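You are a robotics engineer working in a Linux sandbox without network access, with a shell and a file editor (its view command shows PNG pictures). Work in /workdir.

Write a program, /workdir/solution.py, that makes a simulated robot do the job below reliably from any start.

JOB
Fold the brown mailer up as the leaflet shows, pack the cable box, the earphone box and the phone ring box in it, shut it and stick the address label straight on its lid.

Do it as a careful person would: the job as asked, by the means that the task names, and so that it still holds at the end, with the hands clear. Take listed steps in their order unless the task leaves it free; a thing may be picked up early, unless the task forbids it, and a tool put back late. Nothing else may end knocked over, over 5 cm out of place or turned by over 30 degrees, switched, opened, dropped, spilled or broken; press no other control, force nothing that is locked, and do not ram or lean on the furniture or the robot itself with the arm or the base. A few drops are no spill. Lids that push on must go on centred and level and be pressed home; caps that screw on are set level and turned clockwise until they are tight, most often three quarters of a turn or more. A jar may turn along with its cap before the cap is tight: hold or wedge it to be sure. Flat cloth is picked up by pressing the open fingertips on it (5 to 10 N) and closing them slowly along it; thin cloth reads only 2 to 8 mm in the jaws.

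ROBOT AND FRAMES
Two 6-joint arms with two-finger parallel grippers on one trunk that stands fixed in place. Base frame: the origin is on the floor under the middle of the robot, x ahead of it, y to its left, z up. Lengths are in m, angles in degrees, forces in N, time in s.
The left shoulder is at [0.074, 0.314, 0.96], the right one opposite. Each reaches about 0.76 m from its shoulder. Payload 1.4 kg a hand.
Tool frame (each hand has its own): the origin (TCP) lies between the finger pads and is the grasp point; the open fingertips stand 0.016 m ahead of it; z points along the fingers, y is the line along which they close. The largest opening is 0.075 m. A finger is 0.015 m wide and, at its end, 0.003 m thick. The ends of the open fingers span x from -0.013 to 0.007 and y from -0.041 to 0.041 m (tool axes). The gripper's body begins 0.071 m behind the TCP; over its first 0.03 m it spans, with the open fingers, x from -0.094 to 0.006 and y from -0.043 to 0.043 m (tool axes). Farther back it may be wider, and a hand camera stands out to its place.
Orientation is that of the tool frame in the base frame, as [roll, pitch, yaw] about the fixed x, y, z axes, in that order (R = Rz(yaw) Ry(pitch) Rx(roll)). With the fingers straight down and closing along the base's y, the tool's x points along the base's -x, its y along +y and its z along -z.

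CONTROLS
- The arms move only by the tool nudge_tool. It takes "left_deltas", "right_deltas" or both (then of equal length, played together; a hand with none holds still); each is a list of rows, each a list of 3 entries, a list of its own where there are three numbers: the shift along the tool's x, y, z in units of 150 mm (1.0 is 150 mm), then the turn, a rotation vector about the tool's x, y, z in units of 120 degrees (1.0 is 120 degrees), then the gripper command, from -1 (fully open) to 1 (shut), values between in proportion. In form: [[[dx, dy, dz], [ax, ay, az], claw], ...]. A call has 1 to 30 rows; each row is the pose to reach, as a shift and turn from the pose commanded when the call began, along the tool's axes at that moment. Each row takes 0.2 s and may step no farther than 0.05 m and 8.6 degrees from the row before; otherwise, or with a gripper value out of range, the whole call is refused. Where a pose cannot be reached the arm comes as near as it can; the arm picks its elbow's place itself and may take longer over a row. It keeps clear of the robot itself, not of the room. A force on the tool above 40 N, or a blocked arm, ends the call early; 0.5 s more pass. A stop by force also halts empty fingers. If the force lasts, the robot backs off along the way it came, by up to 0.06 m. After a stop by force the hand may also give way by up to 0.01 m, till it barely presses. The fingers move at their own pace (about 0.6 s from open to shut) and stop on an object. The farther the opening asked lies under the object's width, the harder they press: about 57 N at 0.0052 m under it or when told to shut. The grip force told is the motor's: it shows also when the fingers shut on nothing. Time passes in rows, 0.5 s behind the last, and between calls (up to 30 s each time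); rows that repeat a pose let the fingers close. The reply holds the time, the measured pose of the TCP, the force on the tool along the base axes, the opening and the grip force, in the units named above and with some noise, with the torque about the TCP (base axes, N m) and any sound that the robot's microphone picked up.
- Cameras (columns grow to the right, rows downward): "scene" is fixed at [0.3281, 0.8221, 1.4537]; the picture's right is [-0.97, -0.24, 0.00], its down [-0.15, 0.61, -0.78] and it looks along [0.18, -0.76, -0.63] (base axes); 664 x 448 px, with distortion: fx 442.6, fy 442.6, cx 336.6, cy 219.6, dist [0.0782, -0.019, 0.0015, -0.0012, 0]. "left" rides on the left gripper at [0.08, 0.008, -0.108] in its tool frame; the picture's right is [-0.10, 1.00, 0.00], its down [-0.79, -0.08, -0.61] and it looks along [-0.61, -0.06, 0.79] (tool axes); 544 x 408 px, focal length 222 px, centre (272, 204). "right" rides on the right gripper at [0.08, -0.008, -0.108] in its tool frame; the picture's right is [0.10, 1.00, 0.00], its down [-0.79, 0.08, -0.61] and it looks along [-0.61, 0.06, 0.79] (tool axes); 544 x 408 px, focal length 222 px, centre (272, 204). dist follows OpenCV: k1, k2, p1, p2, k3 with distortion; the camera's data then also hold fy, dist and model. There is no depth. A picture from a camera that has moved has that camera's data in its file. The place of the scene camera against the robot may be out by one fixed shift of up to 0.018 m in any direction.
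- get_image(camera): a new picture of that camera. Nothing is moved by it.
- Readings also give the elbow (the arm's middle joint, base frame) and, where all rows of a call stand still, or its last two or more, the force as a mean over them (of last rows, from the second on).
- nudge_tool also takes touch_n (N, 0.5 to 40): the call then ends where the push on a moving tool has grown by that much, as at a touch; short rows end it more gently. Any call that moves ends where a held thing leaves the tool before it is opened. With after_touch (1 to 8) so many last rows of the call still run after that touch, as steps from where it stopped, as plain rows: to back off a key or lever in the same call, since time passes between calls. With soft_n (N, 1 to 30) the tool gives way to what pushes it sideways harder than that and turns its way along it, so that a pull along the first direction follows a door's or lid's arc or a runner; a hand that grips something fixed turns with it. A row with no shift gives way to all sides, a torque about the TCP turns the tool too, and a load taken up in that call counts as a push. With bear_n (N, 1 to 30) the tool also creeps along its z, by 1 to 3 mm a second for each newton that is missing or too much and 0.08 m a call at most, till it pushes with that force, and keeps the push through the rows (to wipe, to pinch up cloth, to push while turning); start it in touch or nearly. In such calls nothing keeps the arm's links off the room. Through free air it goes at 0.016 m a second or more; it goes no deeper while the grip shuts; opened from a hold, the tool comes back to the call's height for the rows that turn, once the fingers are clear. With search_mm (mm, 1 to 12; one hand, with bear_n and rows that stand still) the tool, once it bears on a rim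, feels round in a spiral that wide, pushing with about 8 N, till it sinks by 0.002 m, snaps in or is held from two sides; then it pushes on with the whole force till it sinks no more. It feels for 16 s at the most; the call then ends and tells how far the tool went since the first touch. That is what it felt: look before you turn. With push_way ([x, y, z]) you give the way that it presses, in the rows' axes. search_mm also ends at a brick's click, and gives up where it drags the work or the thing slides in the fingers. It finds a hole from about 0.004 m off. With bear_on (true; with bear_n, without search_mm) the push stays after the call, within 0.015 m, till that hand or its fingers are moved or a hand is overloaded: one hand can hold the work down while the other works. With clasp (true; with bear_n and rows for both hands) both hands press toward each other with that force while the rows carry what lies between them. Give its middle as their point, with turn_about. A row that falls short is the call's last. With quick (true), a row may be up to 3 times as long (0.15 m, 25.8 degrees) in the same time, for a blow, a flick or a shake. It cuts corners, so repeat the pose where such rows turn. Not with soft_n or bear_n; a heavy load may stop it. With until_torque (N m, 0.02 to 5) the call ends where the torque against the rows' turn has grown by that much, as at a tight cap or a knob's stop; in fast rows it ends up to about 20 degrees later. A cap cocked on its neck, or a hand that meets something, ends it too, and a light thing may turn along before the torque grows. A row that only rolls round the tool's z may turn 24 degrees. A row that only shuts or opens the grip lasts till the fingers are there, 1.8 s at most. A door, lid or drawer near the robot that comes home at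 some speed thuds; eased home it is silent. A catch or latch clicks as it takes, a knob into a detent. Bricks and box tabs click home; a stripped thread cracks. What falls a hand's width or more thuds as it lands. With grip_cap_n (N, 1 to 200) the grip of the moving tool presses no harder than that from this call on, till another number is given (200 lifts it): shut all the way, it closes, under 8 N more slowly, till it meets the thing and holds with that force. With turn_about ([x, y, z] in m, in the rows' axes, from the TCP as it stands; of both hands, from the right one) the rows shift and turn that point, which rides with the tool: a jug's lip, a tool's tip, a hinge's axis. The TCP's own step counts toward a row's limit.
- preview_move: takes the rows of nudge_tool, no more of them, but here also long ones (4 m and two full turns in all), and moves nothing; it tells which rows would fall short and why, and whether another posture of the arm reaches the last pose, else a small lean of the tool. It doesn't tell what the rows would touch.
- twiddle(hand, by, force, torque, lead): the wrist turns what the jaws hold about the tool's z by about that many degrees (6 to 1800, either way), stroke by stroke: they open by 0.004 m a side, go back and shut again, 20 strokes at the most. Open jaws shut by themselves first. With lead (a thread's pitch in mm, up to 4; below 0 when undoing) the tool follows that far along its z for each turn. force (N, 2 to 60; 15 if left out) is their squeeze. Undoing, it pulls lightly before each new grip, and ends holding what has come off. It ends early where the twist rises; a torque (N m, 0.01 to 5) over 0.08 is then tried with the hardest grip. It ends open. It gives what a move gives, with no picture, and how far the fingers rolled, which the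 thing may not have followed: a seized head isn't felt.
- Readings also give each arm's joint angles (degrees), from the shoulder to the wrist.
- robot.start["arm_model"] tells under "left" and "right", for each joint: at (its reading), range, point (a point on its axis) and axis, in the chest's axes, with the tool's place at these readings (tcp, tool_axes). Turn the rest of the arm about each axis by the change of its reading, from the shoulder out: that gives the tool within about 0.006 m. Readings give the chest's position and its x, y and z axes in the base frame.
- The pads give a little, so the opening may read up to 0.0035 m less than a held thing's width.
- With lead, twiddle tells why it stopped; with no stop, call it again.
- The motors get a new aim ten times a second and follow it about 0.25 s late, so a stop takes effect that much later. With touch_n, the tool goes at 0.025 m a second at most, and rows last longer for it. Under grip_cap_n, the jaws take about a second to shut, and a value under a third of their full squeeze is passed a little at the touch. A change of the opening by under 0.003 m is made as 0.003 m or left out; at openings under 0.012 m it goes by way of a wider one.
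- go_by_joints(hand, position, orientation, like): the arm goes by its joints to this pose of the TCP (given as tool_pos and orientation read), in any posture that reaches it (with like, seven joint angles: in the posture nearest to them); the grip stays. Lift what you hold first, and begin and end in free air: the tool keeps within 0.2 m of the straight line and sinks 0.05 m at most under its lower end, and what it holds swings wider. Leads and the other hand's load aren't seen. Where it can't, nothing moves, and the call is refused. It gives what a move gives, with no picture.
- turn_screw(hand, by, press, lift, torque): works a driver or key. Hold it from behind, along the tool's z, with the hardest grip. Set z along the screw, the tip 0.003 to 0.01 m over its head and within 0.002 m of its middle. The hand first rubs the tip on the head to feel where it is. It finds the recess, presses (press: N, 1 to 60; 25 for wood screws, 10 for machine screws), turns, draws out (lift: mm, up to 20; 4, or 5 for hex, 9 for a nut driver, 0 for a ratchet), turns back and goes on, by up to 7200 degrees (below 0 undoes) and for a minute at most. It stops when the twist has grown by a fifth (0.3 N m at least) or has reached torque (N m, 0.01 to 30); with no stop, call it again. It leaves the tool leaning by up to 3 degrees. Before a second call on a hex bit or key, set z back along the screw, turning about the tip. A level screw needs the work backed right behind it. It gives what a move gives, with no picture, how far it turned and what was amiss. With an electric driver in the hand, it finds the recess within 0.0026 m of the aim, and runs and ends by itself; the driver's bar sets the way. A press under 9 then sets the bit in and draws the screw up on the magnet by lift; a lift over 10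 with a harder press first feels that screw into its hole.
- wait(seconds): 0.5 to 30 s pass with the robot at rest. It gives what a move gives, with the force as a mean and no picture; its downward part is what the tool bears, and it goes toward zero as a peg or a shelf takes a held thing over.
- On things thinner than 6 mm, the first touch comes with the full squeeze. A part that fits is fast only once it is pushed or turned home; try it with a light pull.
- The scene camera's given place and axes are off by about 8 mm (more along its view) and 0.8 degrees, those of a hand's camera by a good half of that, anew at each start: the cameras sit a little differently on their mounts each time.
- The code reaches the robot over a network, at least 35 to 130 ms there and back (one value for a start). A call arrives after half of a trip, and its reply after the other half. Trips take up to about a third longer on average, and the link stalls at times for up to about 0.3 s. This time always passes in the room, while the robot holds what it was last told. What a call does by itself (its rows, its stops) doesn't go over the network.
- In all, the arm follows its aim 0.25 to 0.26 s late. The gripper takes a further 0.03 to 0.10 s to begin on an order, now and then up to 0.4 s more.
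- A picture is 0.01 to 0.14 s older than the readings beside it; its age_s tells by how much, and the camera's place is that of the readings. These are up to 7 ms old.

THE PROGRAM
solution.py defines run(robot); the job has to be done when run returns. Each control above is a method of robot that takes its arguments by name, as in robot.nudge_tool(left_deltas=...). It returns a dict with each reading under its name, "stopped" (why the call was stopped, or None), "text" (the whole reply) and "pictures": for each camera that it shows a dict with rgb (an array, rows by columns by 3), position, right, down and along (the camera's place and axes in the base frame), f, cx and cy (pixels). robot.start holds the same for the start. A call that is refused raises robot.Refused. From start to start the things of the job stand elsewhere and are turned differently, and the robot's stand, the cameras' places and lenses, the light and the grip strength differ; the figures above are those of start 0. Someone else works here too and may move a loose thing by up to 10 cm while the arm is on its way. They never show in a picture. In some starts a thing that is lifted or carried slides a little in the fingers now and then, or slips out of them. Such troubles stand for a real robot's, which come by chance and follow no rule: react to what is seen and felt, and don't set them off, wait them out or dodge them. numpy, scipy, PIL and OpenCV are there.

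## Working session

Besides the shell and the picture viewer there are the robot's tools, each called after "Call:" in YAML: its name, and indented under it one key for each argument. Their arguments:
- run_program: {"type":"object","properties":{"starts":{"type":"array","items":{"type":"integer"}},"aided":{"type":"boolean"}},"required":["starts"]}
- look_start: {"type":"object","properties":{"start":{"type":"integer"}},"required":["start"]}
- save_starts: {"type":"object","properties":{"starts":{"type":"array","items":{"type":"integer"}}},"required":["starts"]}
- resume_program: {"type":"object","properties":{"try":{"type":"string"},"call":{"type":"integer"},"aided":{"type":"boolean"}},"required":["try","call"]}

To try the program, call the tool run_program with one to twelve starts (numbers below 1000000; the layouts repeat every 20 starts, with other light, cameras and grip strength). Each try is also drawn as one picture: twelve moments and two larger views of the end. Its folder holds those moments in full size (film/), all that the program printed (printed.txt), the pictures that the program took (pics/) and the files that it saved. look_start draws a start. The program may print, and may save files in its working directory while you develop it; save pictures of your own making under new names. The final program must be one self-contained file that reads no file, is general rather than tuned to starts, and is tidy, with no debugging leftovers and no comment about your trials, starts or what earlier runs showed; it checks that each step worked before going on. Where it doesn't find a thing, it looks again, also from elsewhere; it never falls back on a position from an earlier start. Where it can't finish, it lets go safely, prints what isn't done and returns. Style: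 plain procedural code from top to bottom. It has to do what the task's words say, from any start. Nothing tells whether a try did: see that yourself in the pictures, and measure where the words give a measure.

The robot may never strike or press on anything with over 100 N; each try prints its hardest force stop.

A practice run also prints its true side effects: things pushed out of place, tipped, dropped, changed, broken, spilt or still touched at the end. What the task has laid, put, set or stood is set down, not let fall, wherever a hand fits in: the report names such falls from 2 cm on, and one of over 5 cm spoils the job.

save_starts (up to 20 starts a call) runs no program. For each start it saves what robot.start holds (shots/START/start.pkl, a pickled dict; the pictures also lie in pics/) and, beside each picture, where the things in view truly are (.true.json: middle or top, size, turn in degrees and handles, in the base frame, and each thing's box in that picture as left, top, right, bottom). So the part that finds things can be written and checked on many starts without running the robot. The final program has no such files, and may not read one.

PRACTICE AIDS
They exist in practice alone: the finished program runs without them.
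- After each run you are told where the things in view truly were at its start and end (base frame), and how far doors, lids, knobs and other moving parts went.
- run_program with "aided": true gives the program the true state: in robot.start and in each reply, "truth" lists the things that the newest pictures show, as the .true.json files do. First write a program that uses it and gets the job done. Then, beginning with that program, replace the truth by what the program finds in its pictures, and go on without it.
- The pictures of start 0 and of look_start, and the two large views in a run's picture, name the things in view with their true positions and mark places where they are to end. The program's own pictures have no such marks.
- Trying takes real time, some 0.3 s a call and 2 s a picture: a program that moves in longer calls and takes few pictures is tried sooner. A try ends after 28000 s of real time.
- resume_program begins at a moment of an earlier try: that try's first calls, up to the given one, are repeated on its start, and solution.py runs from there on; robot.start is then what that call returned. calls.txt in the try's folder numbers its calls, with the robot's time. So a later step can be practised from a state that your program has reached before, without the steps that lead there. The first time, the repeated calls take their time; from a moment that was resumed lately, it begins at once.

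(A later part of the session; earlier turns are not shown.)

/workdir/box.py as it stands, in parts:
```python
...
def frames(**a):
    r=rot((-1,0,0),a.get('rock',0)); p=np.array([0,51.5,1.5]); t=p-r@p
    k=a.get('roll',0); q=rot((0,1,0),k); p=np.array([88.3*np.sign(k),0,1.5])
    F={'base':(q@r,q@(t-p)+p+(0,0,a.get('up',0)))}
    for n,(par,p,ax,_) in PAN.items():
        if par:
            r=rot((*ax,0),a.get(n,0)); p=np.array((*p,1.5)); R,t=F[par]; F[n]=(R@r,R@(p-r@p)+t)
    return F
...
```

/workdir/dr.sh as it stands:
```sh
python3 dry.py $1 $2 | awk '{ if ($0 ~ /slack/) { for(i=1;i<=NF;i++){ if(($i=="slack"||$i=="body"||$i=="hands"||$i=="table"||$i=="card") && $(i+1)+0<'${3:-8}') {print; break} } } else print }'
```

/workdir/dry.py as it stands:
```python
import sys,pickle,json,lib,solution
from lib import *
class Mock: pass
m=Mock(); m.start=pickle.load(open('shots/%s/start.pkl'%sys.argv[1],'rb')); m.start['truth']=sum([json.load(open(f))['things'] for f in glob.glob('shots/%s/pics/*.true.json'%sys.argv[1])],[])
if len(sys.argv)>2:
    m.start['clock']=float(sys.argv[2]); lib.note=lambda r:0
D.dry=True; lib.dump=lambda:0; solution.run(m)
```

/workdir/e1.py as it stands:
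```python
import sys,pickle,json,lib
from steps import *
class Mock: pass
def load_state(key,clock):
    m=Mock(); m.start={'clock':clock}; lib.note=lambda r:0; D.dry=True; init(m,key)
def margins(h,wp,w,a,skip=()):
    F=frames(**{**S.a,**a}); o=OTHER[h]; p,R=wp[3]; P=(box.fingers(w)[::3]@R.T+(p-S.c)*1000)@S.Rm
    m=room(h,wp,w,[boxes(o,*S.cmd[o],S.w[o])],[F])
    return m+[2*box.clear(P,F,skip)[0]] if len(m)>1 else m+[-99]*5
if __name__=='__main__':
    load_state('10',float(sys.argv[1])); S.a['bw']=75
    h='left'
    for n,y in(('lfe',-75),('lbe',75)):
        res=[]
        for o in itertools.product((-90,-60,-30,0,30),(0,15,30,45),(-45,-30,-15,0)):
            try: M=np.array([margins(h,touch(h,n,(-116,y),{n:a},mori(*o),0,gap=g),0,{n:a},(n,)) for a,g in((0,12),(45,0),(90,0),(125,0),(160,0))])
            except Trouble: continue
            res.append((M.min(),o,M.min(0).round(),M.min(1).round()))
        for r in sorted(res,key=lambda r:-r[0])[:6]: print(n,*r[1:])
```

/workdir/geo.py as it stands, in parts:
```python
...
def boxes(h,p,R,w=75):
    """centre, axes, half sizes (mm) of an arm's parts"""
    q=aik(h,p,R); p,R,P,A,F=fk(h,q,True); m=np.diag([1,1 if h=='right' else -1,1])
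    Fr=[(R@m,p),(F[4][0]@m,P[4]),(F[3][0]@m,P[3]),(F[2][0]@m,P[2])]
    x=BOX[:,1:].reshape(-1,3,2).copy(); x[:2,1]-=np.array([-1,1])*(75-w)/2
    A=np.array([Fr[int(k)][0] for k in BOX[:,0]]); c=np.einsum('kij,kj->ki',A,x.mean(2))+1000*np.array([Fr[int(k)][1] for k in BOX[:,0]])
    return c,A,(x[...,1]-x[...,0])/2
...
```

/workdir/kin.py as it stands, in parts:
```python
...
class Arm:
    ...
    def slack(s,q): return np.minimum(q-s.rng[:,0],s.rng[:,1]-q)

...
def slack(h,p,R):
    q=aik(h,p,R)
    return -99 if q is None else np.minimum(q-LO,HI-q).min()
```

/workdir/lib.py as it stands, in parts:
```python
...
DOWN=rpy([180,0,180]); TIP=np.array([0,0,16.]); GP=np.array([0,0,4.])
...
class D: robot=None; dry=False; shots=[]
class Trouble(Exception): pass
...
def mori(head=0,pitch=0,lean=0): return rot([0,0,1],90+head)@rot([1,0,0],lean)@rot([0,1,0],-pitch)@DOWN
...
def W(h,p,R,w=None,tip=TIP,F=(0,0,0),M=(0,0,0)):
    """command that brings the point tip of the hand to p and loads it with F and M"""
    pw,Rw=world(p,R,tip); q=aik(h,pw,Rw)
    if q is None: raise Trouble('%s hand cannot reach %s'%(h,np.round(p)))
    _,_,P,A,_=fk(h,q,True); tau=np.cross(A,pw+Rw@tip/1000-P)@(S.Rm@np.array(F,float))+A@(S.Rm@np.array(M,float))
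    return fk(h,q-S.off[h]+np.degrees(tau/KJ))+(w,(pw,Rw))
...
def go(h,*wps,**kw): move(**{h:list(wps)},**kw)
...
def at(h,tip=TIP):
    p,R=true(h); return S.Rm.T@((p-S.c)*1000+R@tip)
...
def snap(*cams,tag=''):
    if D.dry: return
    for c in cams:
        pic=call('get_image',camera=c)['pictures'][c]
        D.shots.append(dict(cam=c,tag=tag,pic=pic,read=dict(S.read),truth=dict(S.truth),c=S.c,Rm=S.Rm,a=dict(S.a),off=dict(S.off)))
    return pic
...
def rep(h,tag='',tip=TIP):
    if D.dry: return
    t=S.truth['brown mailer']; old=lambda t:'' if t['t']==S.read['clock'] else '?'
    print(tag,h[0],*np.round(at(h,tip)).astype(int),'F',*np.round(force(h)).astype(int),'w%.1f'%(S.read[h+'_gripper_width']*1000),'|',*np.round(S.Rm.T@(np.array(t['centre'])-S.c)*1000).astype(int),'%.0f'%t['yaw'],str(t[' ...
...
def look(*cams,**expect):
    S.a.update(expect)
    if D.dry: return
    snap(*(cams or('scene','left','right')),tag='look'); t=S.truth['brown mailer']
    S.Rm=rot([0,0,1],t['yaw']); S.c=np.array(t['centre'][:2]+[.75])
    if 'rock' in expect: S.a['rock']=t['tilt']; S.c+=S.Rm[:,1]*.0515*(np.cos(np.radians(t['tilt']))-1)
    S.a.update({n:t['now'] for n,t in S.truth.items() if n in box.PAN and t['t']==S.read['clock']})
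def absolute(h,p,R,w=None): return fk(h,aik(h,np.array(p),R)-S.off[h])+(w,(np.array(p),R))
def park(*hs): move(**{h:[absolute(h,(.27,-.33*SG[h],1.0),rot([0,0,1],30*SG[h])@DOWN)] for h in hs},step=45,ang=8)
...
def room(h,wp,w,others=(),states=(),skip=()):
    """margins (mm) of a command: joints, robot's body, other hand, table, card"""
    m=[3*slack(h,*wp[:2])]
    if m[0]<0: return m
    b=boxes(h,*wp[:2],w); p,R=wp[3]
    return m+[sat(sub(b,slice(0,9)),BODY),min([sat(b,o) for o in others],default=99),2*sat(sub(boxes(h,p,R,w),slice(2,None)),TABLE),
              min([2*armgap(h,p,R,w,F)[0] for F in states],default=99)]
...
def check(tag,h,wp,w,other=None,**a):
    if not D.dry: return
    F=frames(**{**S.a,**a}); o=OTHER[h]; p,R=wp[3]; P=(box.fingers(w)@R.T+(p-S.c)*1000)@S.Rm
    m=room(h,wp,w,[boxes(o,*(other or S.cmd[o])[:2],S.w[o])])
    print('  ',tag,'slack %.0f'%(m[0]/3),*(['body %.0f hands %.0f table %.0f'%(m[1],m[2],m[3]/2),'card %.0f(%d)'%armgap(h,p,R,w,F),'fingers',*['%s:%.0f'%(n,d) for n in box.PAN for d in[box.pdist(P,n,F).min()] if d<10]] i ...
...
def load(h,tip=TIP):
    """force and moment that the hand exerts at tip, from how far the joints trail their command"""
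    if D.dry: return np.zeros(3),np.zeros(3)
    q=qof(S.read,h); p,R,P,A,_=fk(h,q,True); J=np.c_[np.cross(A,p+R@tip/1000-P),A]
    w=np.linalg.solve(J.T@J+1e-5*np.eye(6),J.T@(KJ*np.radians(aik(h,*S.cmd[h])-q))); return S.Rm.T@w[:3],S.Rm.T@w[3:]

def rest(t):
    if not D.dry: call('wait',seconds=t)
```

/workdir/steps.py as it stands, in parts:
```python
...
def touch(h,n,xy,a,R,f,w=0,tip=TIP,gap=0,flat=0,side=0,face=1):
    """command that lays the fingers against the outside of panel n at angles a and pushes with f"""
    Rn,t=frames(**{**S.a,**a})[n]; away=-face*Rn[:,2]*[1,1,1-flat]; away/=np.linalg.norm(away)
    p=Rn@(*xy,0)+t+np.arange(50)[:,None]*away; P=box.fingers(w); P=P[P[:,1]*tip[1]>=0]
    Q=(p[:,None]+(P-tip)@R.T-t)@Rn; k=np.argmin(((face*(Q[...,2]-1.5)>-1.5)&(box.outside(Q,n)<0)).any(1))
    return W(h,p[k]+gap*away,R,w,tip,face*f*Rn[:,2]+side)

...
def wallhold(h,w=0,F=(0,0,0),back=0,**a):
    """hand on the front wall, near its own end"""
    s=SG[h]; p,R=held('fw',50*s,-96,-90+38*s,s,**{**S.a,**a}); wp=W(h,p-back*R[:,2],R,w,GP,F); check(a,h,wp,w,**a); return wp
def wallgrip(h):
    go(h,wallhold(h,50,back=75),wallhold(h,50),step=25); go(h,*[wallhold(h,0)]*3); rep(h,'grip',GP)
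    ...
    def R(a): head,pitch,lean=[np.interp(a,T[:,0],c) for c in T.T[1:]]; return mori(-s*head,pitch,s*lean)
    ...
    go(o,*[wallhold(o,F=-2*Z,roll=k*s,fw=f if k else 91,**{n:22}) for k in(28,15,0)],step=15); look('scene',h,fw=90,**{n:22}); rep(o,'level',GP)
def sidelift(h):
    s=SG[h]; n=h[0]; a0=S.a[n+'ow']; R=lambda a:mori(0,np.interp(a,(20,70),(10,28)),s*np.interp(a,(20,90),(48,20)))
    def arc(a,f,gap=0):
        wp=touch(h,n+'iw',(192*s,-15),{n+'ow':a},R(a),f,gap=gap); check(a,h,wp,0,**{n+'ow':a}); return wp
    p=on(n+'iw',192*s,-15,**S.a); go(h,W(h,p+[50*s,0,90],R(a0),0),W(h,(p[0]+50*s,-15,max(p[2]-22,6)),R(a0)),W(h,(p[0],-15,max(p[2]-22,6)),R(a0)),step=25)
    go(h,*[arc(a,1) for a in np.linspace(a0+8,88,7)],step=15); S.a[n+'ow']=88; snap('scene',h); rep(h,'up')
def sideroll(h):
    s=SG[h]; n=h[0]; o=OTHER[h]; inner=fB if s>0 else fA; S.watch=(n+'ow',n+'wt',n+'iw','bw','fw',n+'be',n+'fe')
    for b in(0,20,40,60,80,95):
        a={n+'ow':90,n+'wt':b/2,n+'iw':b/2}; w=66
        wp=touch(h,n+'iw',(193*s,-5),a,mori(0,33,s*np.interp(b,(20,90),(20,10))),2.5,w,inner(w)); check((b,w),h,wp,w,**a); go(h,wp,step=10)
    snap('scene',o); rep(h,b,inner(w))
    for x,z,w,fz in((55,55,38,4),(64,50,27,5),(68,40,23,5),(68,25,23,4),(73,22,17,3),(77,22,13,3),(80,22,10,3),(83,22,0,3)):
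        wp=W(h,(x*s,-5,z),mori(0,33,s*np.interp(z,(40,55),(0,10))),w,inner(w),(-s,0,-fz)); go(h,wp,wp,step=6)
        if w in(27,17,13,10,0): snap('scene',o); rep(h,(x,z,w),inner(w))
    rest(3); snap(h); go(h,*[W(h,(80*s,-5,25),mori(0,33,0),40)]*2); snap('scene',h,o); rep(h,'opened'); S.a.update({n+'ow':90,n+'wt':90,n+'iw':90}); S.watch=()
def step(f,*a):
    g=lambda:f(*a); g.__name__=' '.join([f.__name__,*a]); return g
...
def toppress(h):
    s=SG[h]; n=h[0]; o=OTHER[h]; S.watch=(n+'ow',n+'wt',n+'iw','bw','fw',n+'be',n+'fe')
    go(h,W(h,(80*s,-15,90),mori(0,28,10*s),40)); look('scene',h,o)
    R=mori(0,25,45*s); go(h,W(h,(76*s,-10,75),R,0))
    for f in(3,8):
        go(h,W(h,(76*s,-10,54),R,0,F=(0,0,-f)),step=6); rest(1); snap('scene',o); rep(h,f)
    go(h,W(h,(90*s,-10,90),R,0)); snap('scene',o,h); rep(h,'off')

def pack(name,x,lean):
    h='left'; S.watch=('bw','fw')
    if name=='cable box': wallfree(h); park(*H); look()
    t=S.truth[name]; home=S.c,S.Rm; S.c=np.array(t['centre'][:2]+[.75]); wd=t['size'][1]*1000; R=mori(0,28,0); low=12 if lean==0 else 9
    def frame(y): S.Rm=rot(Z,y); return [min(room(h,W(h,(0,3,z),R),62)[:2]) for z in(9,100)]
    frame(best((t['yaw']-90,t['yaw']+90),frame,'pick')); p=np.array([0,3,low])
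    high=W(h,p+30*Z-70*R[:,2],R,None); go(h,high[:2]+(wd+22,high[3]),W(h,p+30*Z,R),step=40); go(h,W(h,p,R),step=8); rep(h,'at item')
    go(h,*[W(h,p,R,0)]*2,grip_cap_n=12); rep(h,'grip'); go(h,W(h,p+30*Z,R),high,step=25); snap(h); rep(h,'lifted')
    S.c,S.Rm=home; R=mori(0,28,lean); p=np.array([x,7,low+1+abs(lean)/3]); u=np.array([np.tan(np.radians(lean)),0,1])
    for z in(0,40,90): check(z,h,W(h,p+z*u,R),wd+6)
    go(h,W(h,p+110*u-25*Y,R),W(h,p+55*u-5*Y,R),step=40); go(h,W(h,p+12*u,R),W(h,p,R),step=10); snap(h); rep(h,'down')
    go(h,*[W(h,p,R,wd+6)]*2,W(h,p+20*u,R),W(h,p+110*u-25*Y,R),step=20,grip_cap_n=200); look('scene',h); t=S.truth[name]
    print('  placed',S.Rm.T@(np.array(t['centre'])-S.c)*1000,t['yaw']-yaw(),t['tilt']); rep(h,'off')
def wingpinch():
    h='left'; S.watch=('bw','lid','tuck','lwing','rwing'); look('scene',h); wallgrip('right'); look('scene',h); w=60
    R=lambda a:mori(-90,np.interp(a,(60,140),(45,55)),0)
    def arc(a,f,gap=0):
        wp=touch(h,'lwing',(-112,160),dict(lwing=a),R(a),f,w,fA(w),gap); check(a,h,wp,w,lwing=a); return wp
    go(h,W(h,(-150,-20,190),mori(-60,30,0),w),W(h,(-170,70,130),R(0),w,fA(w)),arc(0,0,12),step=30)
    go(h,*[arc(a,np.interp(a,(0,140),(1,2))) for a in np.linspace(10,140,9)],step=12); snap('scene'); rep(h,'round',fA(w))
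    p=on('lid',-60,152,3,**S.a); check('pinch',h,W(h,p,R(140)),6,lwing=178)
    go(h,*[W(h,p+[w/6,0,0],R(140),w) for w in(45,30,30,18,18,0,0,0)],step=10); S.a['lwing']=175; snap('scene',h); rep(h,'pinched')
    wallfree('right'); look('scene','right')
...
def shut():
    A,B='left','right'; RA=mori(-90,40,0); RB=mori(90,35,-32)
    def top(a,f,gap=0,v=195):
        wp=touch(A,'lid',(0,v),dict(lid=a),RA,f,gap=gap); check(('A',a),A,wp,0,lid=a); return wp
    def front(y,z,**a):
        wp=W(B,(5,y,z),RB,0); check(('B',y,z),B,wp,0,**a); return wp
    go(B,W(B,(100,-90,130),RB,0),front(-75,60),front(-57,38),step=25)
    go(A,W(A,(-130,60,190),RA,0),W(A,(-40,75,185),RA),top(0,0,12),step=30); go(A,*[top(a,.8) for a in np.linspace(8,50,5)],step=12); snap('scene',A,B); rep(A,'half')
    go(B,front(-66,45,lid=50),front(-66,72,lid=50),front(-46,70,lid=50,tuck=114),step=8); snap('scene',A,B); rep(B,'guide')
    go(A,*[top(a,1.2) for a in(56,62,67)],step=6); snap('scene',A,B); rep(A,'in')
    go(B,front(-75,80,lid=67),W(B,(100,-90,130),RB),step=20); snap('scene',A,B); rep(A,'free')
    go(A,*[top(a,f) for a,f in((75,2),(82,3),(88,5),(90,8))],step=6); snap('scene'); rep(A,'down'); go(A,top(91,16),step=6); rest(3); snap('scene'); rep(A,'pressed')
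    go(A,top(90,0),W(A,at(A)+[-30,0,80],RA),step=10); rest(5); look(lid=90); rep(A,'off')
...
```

```bash
cd /workdir; cat > e3.py <<'E'
from e1 import *
for k,v in pickle.load(open('st/10_377.90.pkl','rb')).items(): setattr(S,k,v)
D.dry=True; import steps; steps.check=lambda *a,**k:0
S.a.update(rfe=90,rbe=90,row=90,rwt=90,riw=90,lwing=92,rwing=92,tuck=110,bw=90,fw=90); S.Rm=rot(Z,-90)
res={}
OA=list(itertools.product((-90,-70,-110),(40,50,60),(0,10,20))); OB=list(itertools.product((90,70,50),(35,45,55),(-35,-25,-15)))
C=[(.385,-.13),(.385,.05)]
def one(h,o,f,st):
    try:
        wp=f(mori(*o)); return min(room(h,wp,0,states=[frames(**{**S.a,**st})])),(boxes(h,*wp[:2],0) if slack(h,*wp[:2])>-20 else None)
    except Trouble: return -99,None
A={};B={}
for o in OA:
    A[o]=[]
    for c in C:
        S.c=np.array([*c,.75]); A[o]+=[one('left',o,lambda R:touch('left','lid',(0,195),dict(lid=a),R,0),dict(lid=a)) for a in(67,0)]
for o in OB:
    B[o]=[]
    for c in C:
        S.c=np.array([*c,.75]); B[o]+=[one('right',o,lambda R:W('right',(5,y,z),R),dict(lid=a)) for y,z,a in((-46,70,67),(-57,38,0))]
out=[]
for a in OA:
  for b in OB:
    ma,mb=min(x[0] for x in A[a]),min(x[0] for x in B[b])
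    if min(ma,mb)<5: continue
    hh=min(sat(x[1],y[1]) for x,y in zip(A[a],B[b])); out.append((min(ma,mb,hh),a,b,round(ma),round(mb),round(hh)))
for r in sorted(out,reverse=True)[:10]: print(r[1:])
E
python3 e3.py
```

```text
((-110, 60, 0), (90, 55, -35), 18, 15, 19)
((-90, 60, 0), (90, 55, -35), 20, 15, 15)
((-90, 60, 10), (90, 55, -35), 15, 15, 13)
((-90, 60, 0), (90, 55, -25), 20, 11, 15)
((-110, 60, 0), (90, 55, -25), 18, 11, 13)
((-110, 60, 10), (90, 55, -25), 11, 11, 11)
((-110, 60, 10), (90, 55, -35), 11, 15, 18)
((-90, 60, 10), (90, 55, -25), 15, 11, 10)
((-110, 50, 0), (90, 55, -35), 33, 15, 10)
((-110, 60, 0), (70, 55, -15), 18, 16, 9)
```

```bash
cd /workdir; python3 - <<'E'
s=open('steps.py').read()
s=s.replace("RA=mori(-90,40,0); RB=mori(90,35,-32)","RA=mori(-100,55,0); RB=mori(90,55,-30)").replace("touch(A,'lid',(0,v)","touch(A,'lid',(-4,v)").replace("W(B,(5,y,z),RB,0)","W(B,(8,y,z),RB,0)").replace("front(-57,38)","front(-57,42)")
s=s.replace("'lwing','rwing'); look('scene',h); wallgrip('right')","'lwing','rwing'); park(h); look('scene',h); wallgrip('right')")
open('steps.py','w').write(s)
E
sh dr.sh 10 377.9 8 | sed -n '/wingpinch/,$p' | sed 's/np.float64(\([0-9]*\)[.0-9]*)/\1/'
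```

```text
== wingpinch
   107.5 slack 43 body 242 hands 50 table 100 card 7(2) fingers lwing:1
   123.75 slack 42 body 249 hands 45 table 95 card 2(2) fingers lwing:0
   140.0 slack 41 body 259 hands 42 table 89 card -2(2) fingers lwing:0
   pinch slack 40 body 239 hands 53 table 79 card -0(2) fingers lid:-1 tuck:-0 lwing:-1
== flap
   153.63636363636363 slack 44 body 132 hands 61 table 108 card 7(2) fingers tuck:0
   168.0 slack 44 body 144 hands 63 table 103 card 2(2) fingers lid:7 tuck:0 rwing:10
== wing
   166.0 slack 40 body 141 hands 74 table 81 card 7(2) fingers lid:7 tuck:10 rwing:1
== shut
   ('B', -66, 45) slack 20 body 59 hands 41 table 20 card 0(2) fingers fw:8
   ('B', -46, 70) slack 25 body 79 hands 21 table 45 card -2(2) fingers fw:5
== end
```

Call:
resume_program:
  try: "060_start10"
  call: 208
  aided: true

```text
start 10: the program ran to its end; ended at 514 s after 107 calls; force stops 0; side effects: ob box front is still touched; ob box right inner is still touched; ob cable is still touched; picture: runs/061_start10/film.png
truly, at the start (base frame, m): brown mailer middle [0.42, -0.037, 0.751], turned -96.0 degrees; cable box middle [0.519, 0.364, 0.762], turned 41.0 degrees; brown mailer inside top [0.424, -0.037, 0.753], turned -96.0 degrees; earphone box middle [0.568, 0.303, 0.762], turned 33.0 degrees; phone ring box middle [0.616, 0.242, 0.762], turned 44.0 degrees; address label middle [0.511, -0.415, 0.825], turned -90.0 degrees; brown mailer right front ear middle [0.33, -0.135, 0.751], turned to -0.0 degrees (shut 90.0, open 0.0); brown mailer front wall middle [0.34, -0.028, 0.751], turned to 0.0 degrees (shut 90.0, open 0.0); brown mailer right outer wall middle [0.407, -0.153, 0.751], turned to -0.0 degrees (shut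 90.0, open 0.0); brown mailer right wall top middle [0.404, -0.185, 0.751], turned to -0.0 degrees (shut 90.0, open 0.0); brown mailer right inner wall middle [0.4, -0.217, 0.751], turned to -0.0 degrees (shut 90.0, open 0.0); brown mailer left front ear middle [0.353, 0.079, 0.751], turned to -0.0 degrees (shut 90.0, open 0.0); brown mailer right back ear middle [0.487, -0.152, 0.751], turned to 0.0 degrees (shut 90.0, open 0.0); brown mailer back wall middle [0.5, -0.045, 0.751], turned to -0.0 degrees (shut 90.0, open 0.0); brown mailer left outer wall middle [0.433, 0.08, 0.751], turned to -0.0 degrees (shut 90.0, open 0.0); brown mailer left wall top middle [0.436, 0.112, 0.751], turned to -0.0 degrees (shut 90.0, open 0.0)
truly, at the end (base frame, m): brown mailer middle [0.25, -0.395, 0.82], turned 46.0 degrees; cable box middle [0.498, 0.344, 0.852], turned 40.0 degrees; earphone box middle [0.568, 0.303, 0.762], turned 33.0 degrees; phone ring box middle [0.616, 0.242, 0.762], turned 44.0 degrees; address label middle [0.511, -0.415, 0.825], turned -90.0 degrees; brown mailer right inner wall middle [0.293, -0.315, 0.971], turned to -31.7 degrees (shut 90.0, open 0.0); brown mailer right wall top middle [0.282, -0.323, 0.944], turned to -2.7 degrees (shut 90.0, open 0.0); brown mailer right outer wall middle [0.28, -0.345, 0.92], turned to 26.2 degrees (shut 90.0, open 0.0); brown mailer right front ear middle [0.238, -0.357, 0.904], turned to 95.8 degrees (shut 90.0, open 0.0); brown mailer right back ear middle [0.284, -0.331, 0.874], turned to 103.0 degrees (shut 90.0, open 0.0); picking tray middle [0.568, 0.303, 0.757], turned 38.0 degrees; brown mailer right lid wing middle [0.264, -0.247, 0.869], turned to -1.4 degrees (shut 90.0, open 0.0); brown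 mailer front wall middle [0.194, -0.395, 0.841], turned to 88.0 degrees (shut 90.0, open 0.0); brown mailer back wall middle [0.274, -0.347, 0.793], turned to 89.0 degrees (shut 90.0, open 0.0); brown mailer lid middle [0.232, -0.281, 0.783], turned to -0.9 degrees (shut 90.0, open 0.0); left drawer of the table middle [0.498, 0.21, 0.655], slid to 0.0 (shut 0.0, open 0.31)
truly, parts that move: brown mailer right front ear turns from 90 (shut) to 0 (open) degrees: -0 at the start, -0 to 160.5 on the way, 95.8 at the end; brown mailer front wall turns from 90 (shut) to 0 (open) degrees: 0 at the start, 0 to 90.2 on the way, 88 at the end; brown mailer right outer wall turns from 90 (shut) to 0 (open) degrees: -0 at the start, -0 to 91.2 on the way, 26.2 at the end; brown mailer right wall top turns from 90 (shut) to 0 (open) degrees: -0 at the start, -4.2 to 8.1 on the way, -2.7 at the end; brown mailer right inner wall turns from 90 (shut) to 0 (open) degrees: -0 at the start, -54 to 7.5 on the way, -31.7 at the end; brown mailer left front ear turns from 90 (shut) to 0 (open) degrees: -0 at the start, -0 to 89.4 on the way, 89.4 at the end; brown mailer right back ear turns from 90 (shut) to 0 (open) degrees: 0 at the start, -40.1 to 172 on the way, 103 at the end; brown mailer back wall turns from 90 (shut) to 0 (open) degrees: -0 at the start, -0 to 89 on the way, 89 at the end
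resumed /workdir/st/10_377.90.pkl 377.9
== before ears right call 209
grip l -51 -53 47 F 1 1 1 w2.5 | 0 -1 2 -86 1 | bw=89 fw=90 lbe=89 lfe=89? liw=85 low=90 lwt=94 rbe=-40?
rbe r 52 58 42 F 1 -4 1 w0.0 | -4 13 2 -84 1 | bw=86 fw=88 lbe=89 lfe=89? lid=-3 liw=85 low=90 lwt=94 rbe=172 rwing=-6
off r 141 15 106 F -1 0 -2 w0.0 | -4 12 2 -85 1 | bw=88 fw=88 lbe=89? lfe=89? lid=-3? liw=85 low=90 lwt=94 rbe=103
rfe r 58 -29 29 F 3 2 3 w0.0 | 1 -2 2 -85 0 | bw=89 fw=88 lbe=89? lfe=89? lid=-3? liw=85 low=90 lwt=94 rbe=103 rfe=160
off r 137 -31 106 F 0 0 -1 w0.0 | 2 -4 2 -85 0 | bw=89 fw=88 lbe=89? lfe=89? lid=-3? liw=85 low=90 lwt=94 rbe=103 rfe=96
== before crease right call 238
rolled l 16 -51 128 F -1 0 2 w2.5 | 29 -1 57 -85 39 | bw=89 fw=90 lbe=89? lfe=89? liw=85 low=90 lwt=94 rbe=103 rfe=95 row=39
level l -53 -51 45 F 1 1 0 w2.5 | 0 0 2 -86 0 | bw=89 fw=90 lbe=89? lfe=89? liw=85 low=90 lwt=94 rbe=103 rfe=95 row=19
== before sidelift right call 246
up r 94 -12 110 F 0 0 -1 w0.0 | -1 0 2 -86 0 | bw=89 fw=90 lbe=89? lfe=89? liw=85 low=90 lwt=94 rbe=103 rfe=95 riw=6 row=83 rwt=6
== before sideroll right call 251
95 r 49 -13 61 F 0 0 0 w66.4 | -2 0 1 -85 0 | bw=90 fw=90 rbe=103 rfe=95 riw=2 row=69 rwt=3
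(64, 50, 27) r 67 -14 49 F 1 -1 5 w27.4 | -2 0 1 -85 0 | bw=89 fw=90 rbe=103 rfe=95 row=82
(73, 22, 17) r 69 -1 48 F 2 -8 19 w16.8 | -5 7 2 -84 0 | bw=90 fw=90 rbe=103 rfe=96 row=91
(77, 22, 13) r 73 1 48 F 1 -8 18 w12.9 | -5 7 2 -84 0 | bw=88 fw=89 rbe=103 rfe=98 row=91
(80, 22, 10) r 75 2 48 F 1 -6 16 w10.1 | -6 8 2 -84 0 | bw=88 fw=89 rbe=103 rfe=98 row=91
(83, 22, 0) r 82 3 48 F 4 -7 17 w2.5 | -7 10 1 -84 0 | bw=88 fw=89 rbe=103 rfe=101 row=91
opened r 80 4 47 F 2 -4 9 w40.6 | -7 10 2 -84 0 | bw=88 fw=89 rbe=103 rfe=96 riw=8 row=75 rwt=8
== before toppress right call 284
3 r 87 -2 80 F 13 -6 15 w2.2 | -17 19 1 -81 0 | bw=88 fw=88 rbe=114 rfe=113 riw=-51 row=91 rwt=2
8 r 87 -2 79 F 13 -7 19 w2.2 | -18 19 1 -81 0 | bw=88 fw=88 rbe=114 rfe=114 riw=-54 row=91 rwt=5
off r 93 -4 88 F 2 0 -1 w2.2 | -11 15 3 -81 1 | bw=88 fw=88 rbe=103 rfe=96 riw=-40 row=90 rwt=-4
== before <lambda> call 302
  best pick -49.0 [211. 161.]
at item l 2 5 11 F 1 0 1 w61.6 | 396 -701 70 46 97 | bw=89 fw=88
grip l 1 3 9 F 0 -1 0 w39.2 | 396 -701 70 46 97 | bw=89 fw=88
lifted l 2 -27 99 F -1 0 0 w39.2 | 396 -701 70 46 97 | bw=89 fw=88
TROUBLE left hand cannot reach [-46.   7.  13.]
```

```bash
cd /workdir; python3 - <<'E'
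import pickle,cv2,numpy as np
S=pickle.load(open('runs/061_start10/shots.pkl','rb'))
L=[s for s in S if 469<s['read']['clock']<485]
print([(s['cam'],s['read']['clock']) for s in L])
L=L[:4]
im=[cv2.resize(s['pic']['rgb'][...,::-1] if s['cam']!='scene' else s['pic']['rgb'][120:330,250:530,::-1],(544,408)) for s in L]
cv2.imwrite('v/a.png',np.vstack([np.hstack(im[:2]),np.hstack(im[2:4])]))
E
sed -n '1,200p' runs/061_start10/calls.txt | grep -n "" | sed -n '38,52p' | tr '\n' ';'
```

```text
[('scene', 469.7), ('left', 469.7), ('scene', 472.6), ('left', 472.6), ('scene', 476.4), ('left', 476.4), ('scene', 477.6), ('left', 477.6), ('scene', 479.4), ('left', 479.4), ('scene', 480.6), ('left', 480.6), ('right', 484.4)]
38:38 77.6 s wait;39:39 77.7 s get_image;40:40 79.8 s nudge_tool;41:41 82.0 s nudge_tool;42:42 82.1 s get_image;43:43 82.2 s get_image;44:44 83.3 s wait;45:45 84.4 s wait;46:46 86.5 s nudge_tool;47:47 88.2 s nudge_tool;48:48 89.8 s nudge_tool;49:49 93.7 s nudge_tool;50:50 109.2 s wait;51:51 109.3 s get_image;52:52 111.7 s nudge_tool;
```

View /workdir/v/a.png

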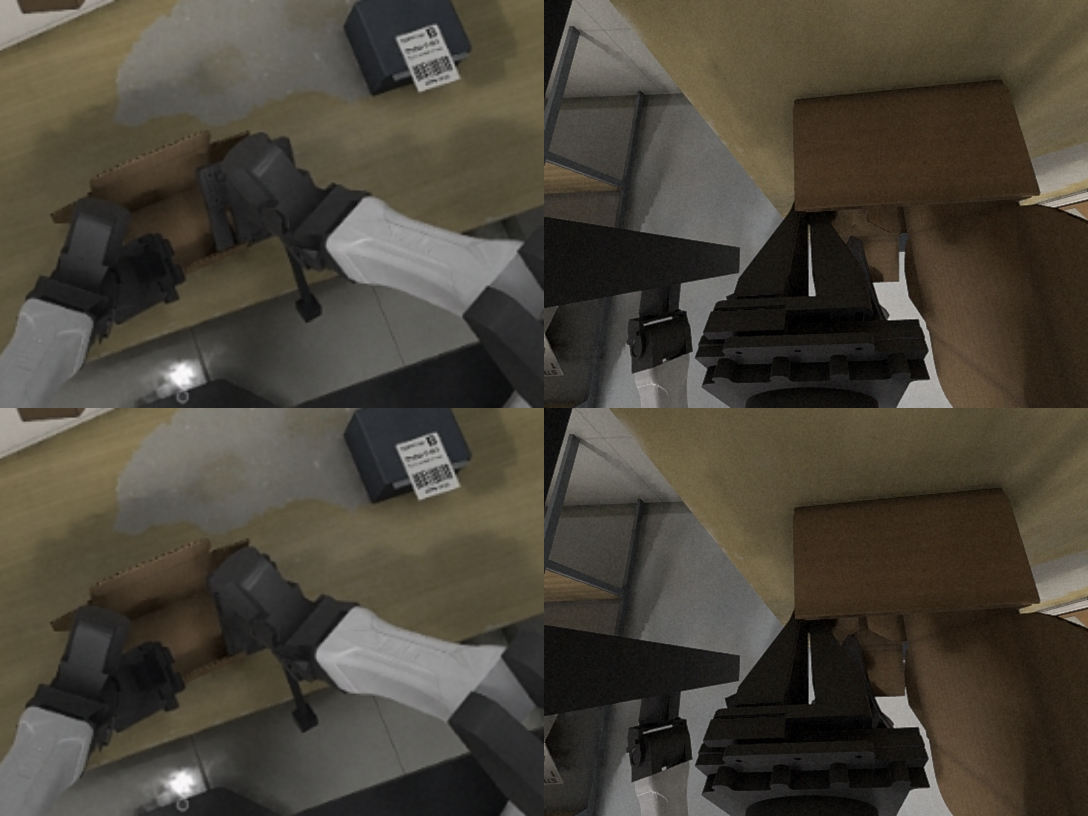

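```bash
cd /workdir; python3 - <<'E'
s=open('steps.py').read()
a=s.index("def sidelift(h):"); b=s.index("    snap('scene',o); rep(h,b,inner(w))")
s=s[:a]+'''def sidelift(h):
    s=SG[h]; n=h[0]; a0=S.a[n+'ow']; R=lambda a:mori(0,np.interp(a,(20,70),(10,33)),s*np.interp(a,(20,90),(48,20))); inner=fB if s>0 else fA
    def arc(a,f,w):
        wp=touch(h,n+'iw',(187*s,-8),{n+'ow':a},R(a),f,w,inner(w)); check(a,h,wp,w,**{n+'ow':a}); return wp
    p=on(n+'iw',187*s,-8,**S.a); go(h,W(h,p+[55*s,0,90],R(a0),0),W(h,(p[0]+55*s,-8,max(p[2]-22,6)),R(a0)),W(h,(p[0],-8,max(p[2]-22,6)),R(a0)),step=25)
    go(h,*[arc(a,1,0) for a in np.linspace(a0+8,55,4)],*[arc(a,1,w) for a,w in((61,14),(67,25),(73,36),(78,46),(83,56),(88,66))],step=15); S.a[n+'ow']=88; snap('scene',h); rep(h,'up',inner(66))
def sideroll(h):
    s=SG[h]; n=h[0]; o=OTHER[h]; inner=fB if s>0 else fA; S.watch=(n+'ow',n+'wt',n+'iw','bw','fw',n+'be',n+'fe')
    w=66; path=[]
    for b in(10,25,40,60,80,95):
        a={n+'ow':90,n+'wt':b*.7,n+'iw':b*.3}
        wp=touch(h,n+'iw',(187*s,-5),a,mori(0,33,s*np.interp(b,(20,90),(20,10))),2.5,w,inner(w)); check((b,w),h,wp,w,**a); path.append(wp)
    go(h,*path,step=10)
'''+s[b:]
s=s.replace("if w in(27,17,13,10,0): snap('scene',o); rep(h,(x,z,w),inner(w))","if w in(27,0): snap('scene'); rep(h,(x,z,w),inner(w))")
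s=s.replace("    rest(3); snap(h); go(h,*[W(h,(80*s,-5,25)","    if not D.dry and not 6<S.read[h+'_gripper_width']*1000<11: raise Trouble('no double wall')\n    rest(3); snap(h); go(h,*[W(h,(80*s,-5,25)")
s=s.replace("rest(1); snap('scene',o); rep(h,f)","rest(1); snap('scene'); rep(h,f)")
open('steps.py','w').write(s)
E
grep -n before runs/061_start10/printed.txt | sed -n 3p; ls -t st | sed -n 4p;  sh dr.sh 10 $(ls -t st | sed -n 4p | sed 's/10_//;s/.pkl//') 3 | head -12
```

```text
11:== before sidelift right call 246
10_454.60.pkl
resumed /workdir/st/10_454.60.pkl 454.6
== sidelift right
== sideroll right
== toppress right
== <lambda>
  best pick -49.0 [211. 161.]
   0 slack 53 body 95 hands 136 table 55 card -2(2) fingers base:3 lwt:5 liw:5
   40 slack 45 body 106 hands 131 table 95 card -1(2) fingers
   90 slack 34 body 130 hands 125 table 145 card 0(2) fingers
  placed [-389.357  137.495   12.   ] 127.0 0
== <lambda>
  best pick -57.0 [190. 142.]
```

Call:
resume_program:
  try: "061_start10"
  call: 246
  aided: true

```text
start 10: the program ran to its end; ended at 460 s after 5 calls; force stops 1, the hardest at 40 N; side effects: ob box front is still touched; picture: runs/062_start10/film.png
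truly, at the start (base frame, m): brown mailer middle [0.42, -0.037, 0.751], turned -96.0 degrees; cable box middle [0.519, 0.364, 0.762], turned 41.0 degrees; brown mailer inside top [0.424, -0.037, 0.753], turned -96.0 degrees; earphone box middle [0.568, 0.303, 0.762], turned 33.0 degrees; phone ring box middle [0.616, 0.242, 0.762], turned 44.0 degrees; address label middle [0.511, -0.415, 0.825], turned -90.0 degrees; brown mailer right front ear middle [0.33, -0.135, 0.751], turned to -0.0 degrees (shut 90.0, open 0.0); brown mailer front wall middle [0.34, -0.028, 0.751], turned to 0.0 degrees (shut 90.0, open 0.0); brown mailer right outer wall middle [0.407, -0.153, 0.751], turned to -0.0 degrees (shut 90.0, open 0.0); brown mailer right wall top middle [0.404, -0.185, 0.751], turned to -0.0 degrees (shut 90.0, open 0.0); brown mailer right inner wall middle [0.4, -0.217, 0.751], turned to -0.0 degrees (shut 90.0, open 0.0); brown mailer left front ear middle [0.353, 0.079, 0.751], turned to -0.0 degrees (shut 90.0, open 0.0); brown mailer right back ear middle [0.487, -0.152, 0.751], turned to 0.0 degrees (shut 90.0, open 0.0); brown mailer back wall middle [0.5, -0.045, 0.751], turned to -0.0 degrees (shut 90.0, open 0.0); brown mailer left outer wall middle [0.433, 0.08, 0.751], turned to -0.0 degrees (shut 90.0, open 0.0); brown mailer left wall top middle [0.436, 0.112, 0.751], turned to -0.0 degrees (shut 90.0, open 0.0)
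truly, at the end (base frame, m): brown mailer middle [0.41, -0.034, 0.752], turned -86.0 degrees; cable box middle [0.519, 0.364, 0.762], turned 41.0 degrees; brown mailer inside top [0.414, -0.034, 0.753], turned -86.0 degrees; earphone box middle [0.568, 0.303, 0.762], turned 33.0 degrees; phone ring box middle [0.616, 0.242, 0.762], turned 44.0 degrees; address label middle [0.511, -0.415, 0.825], turned -90.0 degrees; brown mailer front wall middle [0.358, -0.038, 0.781], turned to 90.0 degrees (shut 90.0, open 0.0); brown mailer left wall top middle [0.404, 0.051, 0.809], turned to 94.0 degrees (shut 90.0, open 0.0); brown mailer left inner wall middle [0.404, 0.047, 0.781], turned to 85.2 degrees (shut 90.0, open 0.0); brown mailer left outer wall middle [0.403, 0.054, 0.781], turned to 89.5 degrees (shut 90.0, open 0.0); brown mailer right inner wall middle [0.423, -0.209, 0.784], turned to 0.0 degrees (shut 90.0, open 0.0); brown mailer left back ear middle [0.433, 0.053, 0.78], turned to 89.4 degrees (shut 90.0, open 0.0); brown mailer right wall top middle [0.421, -0.18, 0.773], turned to 1.1 degrees (shut 90.0, open 0.0); brown mailer back wall middle [0.462, -0.03, 0.781], turned to 88.8 degrees (shut 90.0, open 0.0); brown mailer left lid wing middle [0.458, 0.068, 0.86], turned to 0.1 degrees (shut 90.0, open 0.0); brown mailer lid middle [0.465, -0.03, 0.86], turned to -1.3 degrees (shut 90.0, open 0.0)
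truly, parts that move: brown mailer right front ear turns from 90 (shut) to 0 (open) degrees: -0 at the start, -0 to 160.5 on the way, 95.4 at the end; brown mailer front wall turns from 90 (shut) to 0 (open) degrees: 0 at the start, 0 to 90.1 on the way, 90 at the end; brown mailer right outer wall turns from 90 (shut) to 0 (open) degrees: -0 at the start, -0 to 0.6 on the way, 0.6 at the end; brown mailer right wall top turns from 90 (shut) to 0 (open) degrees: -0 at the start, -0 to 1.1 on the way, 1.1 at the end; brown mailer right inner wall turns from 90 (shut) to 0 (open) degrees: -0 at the start, -0 to -0 on the way, 0 at the end; brown mailer left front ear turns from 90 (shut) to 0 (open) degrees: -0 at the start, -0 to 89.4 on the way, 89.4 at the end; brown mailer right back ear turns from 90 (shut) to 0 (open) degrees: 0 at the start, -40.1 to 172 on the way, 103.1 at the end; brown mailer back wall turns from 90 (shut) to 0 (open) degrees: -0 at the start, -0 to 88.8 on the way, 88.8 at the end
resumed /workdir/st/10_454.60.pkl 454.6
== before sidelift right call 247
TROUBLE stopped: stopped in row 15 (right hand): the force on the tool passed its limit at 40 N (the readings are from after the stop); the commanded pose is now the measured one
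```

```bash
cd /workdir; ls runs/062_start10/pics; python3 - <<'E'
import pickle,cv2,numpy as np
from lib import *
Sh=pickle.load(open('runs/062_start10/shots.pkl','rb'))
r=Sh[-1]['read']; print(r['right_tool_pos'],r['right_orientation'],r['right_ft_force'],r['right_moment'],r['right_gripper_width'])
im=[cv2.resize(s['pic']['rgb'][...,::-1] if s['cam']!='scene' else s['pic']['rgb'][90:330,280:600,::-1],(544,408)) for s in (Sh[0],Sh[2])]
cv2.imwrite('v/a.png',np.hstack(im))
E
```

```text
297_scene.json
297_scene.png
298_left.json
298_left.png
299_right.json
299_right.png
[0.4252, -0.2813, 0.7982] [130.5, 8.5, 176.4] [0.1, 0.2, -0.6] [0.02, -0.01, -0.02] 0.0
```

View /workdir/v/a.png

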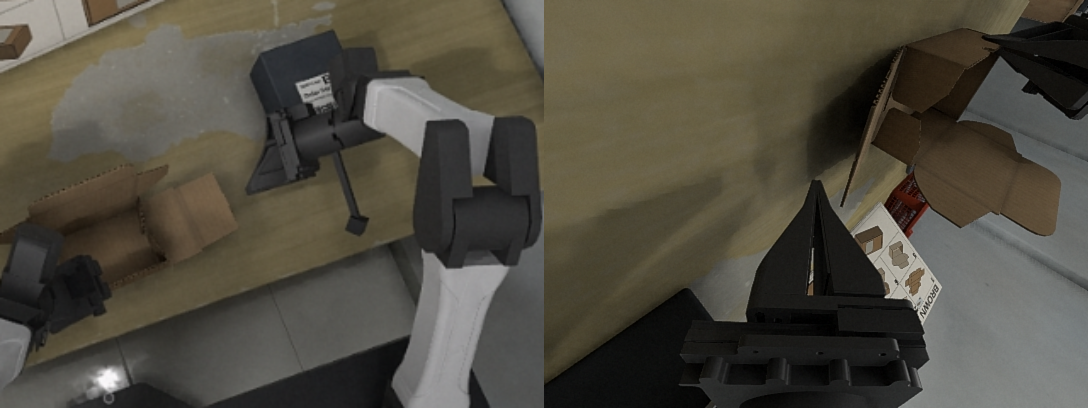

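```bash
cd /workdir; python3 - <<'E'
s=open('steps.py').read()
s=s.replace("def sidelift(h):\n","""def carry(o,x,y):
    go(o,wallhold(o,up=6)); S.c=np.array([x,y,.75]); S.Rm=rot(Z,-90); go(o,wallhold(o,up=6),wallhold(o,F=-2*Z),step=15); look('scene',OTHER[o]); rep(o,'carried',GP)
def sidelift(h):
    if h=='right': carry('left',.385,.03)
""").replace("p+[55*s,0,90]","p+[42*s,0,90]").replace("(p[0]+55*s,-8","(p[0]+42*s,-8")
open('steps.py','w').write(s)
s=open('geo.py').read()
s=s.replace("x[:2,1]-=","x[:3,1]-=")
open('geo.py','w').write(s)
E
sh dr.sh 10 454.6 3 | head -8
```

```text
resumed /workdir/st/10_454.60.pkl 454.6
== sidelift right
== sideroll right
== toppress right
== <lambda>
  best pick -49.0 [211. 161.]
   0 slack 62 body 76 hands 193 table 55 card -2(2) fingers base:3 lwt:5 liw:5
   40 slack 59 body 86 hands 185 table 95 card -1(2) fingers
```

Call:
resume_program:
  try: "061_start10"
  call: 246
  aided: true

```text
start 10: the program ran to its end; ended at 571 s after 99 calls; force stops 0; side effects: ob box right inner is still touched; picture: runs/063_start10/film.png
truly, at the start (base frame, m): brown mailer middle [0.42, -0.037, 0.751], turned -96.0 degrees; cable box middle [0.519, 0.364, 0.762], turned 41.0 degrees; brown mailer inside top [0.424, -0.037, 0.753], turned -96.0 degrees; earphone box middle [0.568, 0.303, 0.762], turned 33.0 degrees; phone ring box middle [0.616, 0.242, 0.762], turned 44.0 degrees; address label middle [0.511, -0.415, 0.825], turned -90.0 degrees; brown mailer right front ear middle [0.33, -0.135, 0.751], turned to -0.0 degrees (shut 90.0, open 0.0); brown mailer front wall middle [0.34, -0.028, 0.751], turned to 0.0 degrees (shut 90.0, open 0.0); brown mailer right outer wall middle [0.407, -0.153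, 0.751], turned to -0.0 degrees (shut 90.0, open 0.0); brown mailer right wall top middle [0.404, -0.185, 0.751], turned to -0.0 degrees (shut 90.0, open 0.0); brown mailer right inner wall middle [0.4, -0.217, 0.751], turned to -0.0 degrees (shut 90.0, open 0.0); brown mailer left front ear middle [0.353, 0.079, 0.751], turned to -0.0 degrees (shut 90.0, open 0.0); brown mailer right back ear middle [0.487, -0.152, 0.751], turned to 0.0 degrees (shut 90.0, open 0.0); brown mailer back wall middle [0.5, -0.045, 0.751], turned to -0.0 degrees (shut 90.0, open 0.0); brown mailer left outer wall middle [0.433, 0.08, 0.751], turned to -0.0 degrees (shut 90.0, open 0.0); brown mailer left wall top middle [0.436, 0.112, 0.751], turned to -0.0 degrees (shut 90.0, open 0.0)
truly, at the end (base frame, m): brown mailer middle [0.431, -0.031, 0.751], turned -103.0 degrees; cable box middle [0.448, 0.038, 0.773], turned -12.0 degrees; brown mailer inside top [0.435, -0.032, 0.753], turned -103.0 degrees; earphone box middle [0.457, 0.006, 0.761], turned -13.0 degrees; phone ring box middle [0.57, 0.274, 0.762], turned 44.0 degrees; address label middle [0.511, -0.415, 0.825], turned -90.0 degrees; brown mailer right front ear middle [0.383, -0.1, 0.779], turned to 105.3 degrees (shut 90.0, open 0.0); brown mailer right inner wall middle [0.409, -0.12, 0.808], turned to 74.9 degrees (shut 90.0, open 0.0); brown mailer right wall top middle [0.403, -0.148, 0.802], turned to 45.4 degrees (shut 90.0, open 0.0); brown mailer right outer wall middle [0.406, -0.133, 0.775], turned to 54.8 degrees (shut 90.0, open 0.0); brown mailer front wall middle [0.381, -0.019, 0.78], turned to 89.8 degrees (shut 90.0, open 0.0); brown mailer right lid wing middle [0.461, -0.139, 0.86], turned to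 -1.3 degrees (shut 90.0, open 0.0); brown mailer lid middle [0.483, -0.043, 0.859], turned to -0.8 degrees (shut 90.0, open 0.0); brown mailer back wall middle [0.481, -0.043, 0.781], turned to 88.9 degrees (shut 90.0, open 0.0); brown mailer left wall top middle [0.451, 0.052, 0.809], turned to 94.7 degrees (shut 90.0, open 0.0); brown mailer tuck flap middle [0.486, -0.044, 0.935], turned to 0.2 degrees (shut 90.0, open 0.0)
truly, parts that move: brown mailer right front ear turns from 90 (shut) to 0 (open) degrees: -0 at the start, -0 to 105.5 on the way, 105.3 at the end; brown mailer front wall turns from 90 (shut) to 0 (open) degrees: 0 at the start, 0 to 90.1 on the way, 89.8 at the end; brown mailer right outer wall turns from 90 (shut) to 0 (open) degrees: -0 at the start, -0 to 90.6 on the way, 54.8 at the end; brown mailer right wall top turns from 90 (shut) to 0 (open) degrees: -0 at the start, -0 to 99 on the way, 45.4 at the end; brown mailer right inner wall turns from 90 (shut) to 0 (open) degrees: -0 at the start, -0 to 110.7 on the way, 74.9 at the end; brown mailer left front ear turns from 90 (shut) to 0 (open) degrees: -0 at the start, -0 to -0 on the way, -0 at the end; brown mailer right back ear turns from 90 (shut) to 0 (open) degrees: 0 at the start, 0 to 106.6 on the way, 106.6 at the end; brown mailer back wall turns from 90 (shut) to 0 (open) degrees: -0 at the start, -0 to 89.4 on the way, 88.9 at the end
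 0 2 -90 1 | bw=89 fw=90 lbe=89? lfe=89? liw=85 low=90 lwt=94 rbe=103 rfe=95 row=19?
up r 95 -4 107 F 0 0 0 w66.4 | 0 -1 2 -90 0 | bw=89 fw=90 lbe=89? lfe=89? liw=85 low=90 lwt=94 rbe=103 rfe=95 riw=6 row=85 rwt=7
== before sideroll right call 256
95 r 46 -3 70 F 0 0 2 w66.4 | 0 -1 2 -90 0 | bw=89 fw=90 rbe=103 rfe=95 riw=13 row=90 rwt=71
(64, 50, 27) r 63 -5 54 F 1 0 5 w26.9 | 0 -1 2 -90 0 | bw=89 fw=90 rbe=101 rfe=96 riw=18 row=91 rwt=96
    stopped in row 2 (right hand): the held thing left the tool;
    stopped in row 2 (right hand): the held thing left the tool;
(83, 22, 0) r 80 -1 26 F 2 -1 5 w8.4 | -5 2 2 -90 0 | bw=87 fw=89 rbe=90 rfe=90 riw=111 row=90 rwt=69
opened r 78 -2 28 F -1 0 1 w40.3 | -5 2 2 -90 0 | bw=87 fw=89 rbe=90 rfe=89 riw=84 row=88 rwt=69
== before toppress right call 278
3 r 72 -12 62 F 1 -2 6 w0.0 | -1 1 2 -90 0 | bw=87 fw=89 rbe=104 rfe=104 riw=68 row=54 rwt=52
8 r 72 -12 61 F 0 -1 10 w0.0 | -1 1 2 -89 0 | bw=90 fw=89 rbe=106 rfe=106 riw=72 row=54 rwt=48
off r 87 -16 87 F -1 1 -2 w0.0 | -1 1 2 -90 0 | bw=87 fw=89 rbe=103 rfe=96 riw=64 row=52 rwt=50
== before <lambda> call 294
  best pick -49.0 [211. 161.]
at item l -1 6 15 F -1 0 1 w61.6 | 162 -315 1 -89 0 | bw=89 fw=88?
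grip l -1 5 13 F 0 0 0 w39.2 | 162 -315 1 -89 0 | bw=89 fw=88?
lifted l -5 -28 99 F 0 0 -1 w39.2 | 162 -315 1 -89 0 | bw=89 fw=88?
down l -36 26 63 F 0 -6 19 w39.8 | 34 16 1 -93 0 | bw=89 fw=89
  placed [-67.17    1.487  23.   ] 87.0 90
off l -63 -39 124 F -1 0 -1 w45.9 | 0 0 2 -93 0 | bw=89 fw=89
== before <lambda> call 311
  best pick -57.0 [190. 142.]
at item l -2 7 16 F 0 0 0 w63.8 | 165 -303 2 -93 0 | bw=89? fw=89?
grip l -2 6 13 F 0 0 0 w41.2 | 165 -303 2 -93 0 | bw=89? fw=89?
lifted l -4 -27 101 F 1 2 0 w41.2 | 165 -303 2 -93 0 | bw=89 fw=89?
down l 46 15 27 F 0 -1 1 w41.2 | 72 -13 7 -103 6 | bw=88 fw=89
  placed [-26.669  16.024  11.   ] 99.0 0
off l -44 -23 124 F 1 0 0 w48.2 | 0 0 1 -104 0 | bw=88 fw=89
== before <lambda> call 323
  best pick -46.0 [122.  65.]
at item l -1 7 20 F -1 0 0 w62.2 | 73 -371 1 -104 0 | bw=88? fw=89?
grip l -2 7 16 F 0 -1 0 w0.0 | 73 -371 1 -104 0 | bw=88? fw=89?
lifted l -3 -25 103 F -1 -1 -1 w0.0 | 73 -371 1 -104 0 | bw=88? fw=89
down l -3 12 25 F 1 -1 1 w0.0 | 0 1 2 -104 0 | bw=88 fw=89
  placed [-370.06    78.816   12.   ] 148.0 0
off l -2 -19 125 F -1 0 -1 w46.5 | 0 0 1 -104 0 | bw=88 fw=89
== before wingpinch call 335
grip r 30 -32 72 F 1 -1 8 w0.0 | -40 18 1 -103 0 | bw=89
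TROUBLE left hand cannot reach [-170   70  130]
```

```bash
cd /workdir; python3 - <<'E'
s=open('steps.py').read()
a=s.index("    for x,z,w,fz in((55,55,38,4)"); b=s.index("def step(f,*a)")
s=s[:a]+'''    wps=[W(h,(x*s,-5,z),mori(0,33,s*np.interp(z,(40,55),(0,10))),w,inner(w),(-s,0,-fz)) for x,z,w,fz in((55,55,38,4),(64,50,27,5),(68,40,23,5),(68,30,23,4),(73,30,17,2))]
    go(h,*[wp for wp in wps for _ in(0,1)],step=6,grip_cap_n=7); snap('scene'); rep(h,'under',inner(17))
    R=mori(0,33,0); p=np.array([85*s,-5,32]); go(h,*[W(h,p,R,0)]*3); snap('scene',o); rep(h,'pinch')
    if not D.dry and not 6<S.read[h+'_gripper_width']*1000<13: raise Trouble('no double wall')
    for f in(4,8,12):
        go(h,W(h,p,R,F=-f*Z),step=6); snap('scene',o); rep(h,f)
    p=at(h); go(h,W(h,p,R),W(h,p,R,40),W(h,p,R,40),grip_cap_n=200); snap('scene',h,o); rep(h,'opened'); S.a.update({n+'ow':90,n+'wt':90,n+'iw':90}); S.watch=()
    if not D.dry and S.truth[n+'ow']['now']<86: raise Trouble('not locked')
'''+s[b:]
s=s.replace("""    t=S.truth[name]; home=S.c,S.Rm;""","""    go(h,absolute(h,(.36,.3,.98),DOWN)); snap(h); t=S.truth[name]; home=S.c,S.Rm;""")
open('steps.py','w').write(s)
E
sh dr.sh 10 454.6 3 | head -5
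```

```text
resumed /workdir/st/10_454.60.pkl 454.6
== sidelift right
== sideroll right
== toppress right
== <lambda>
```

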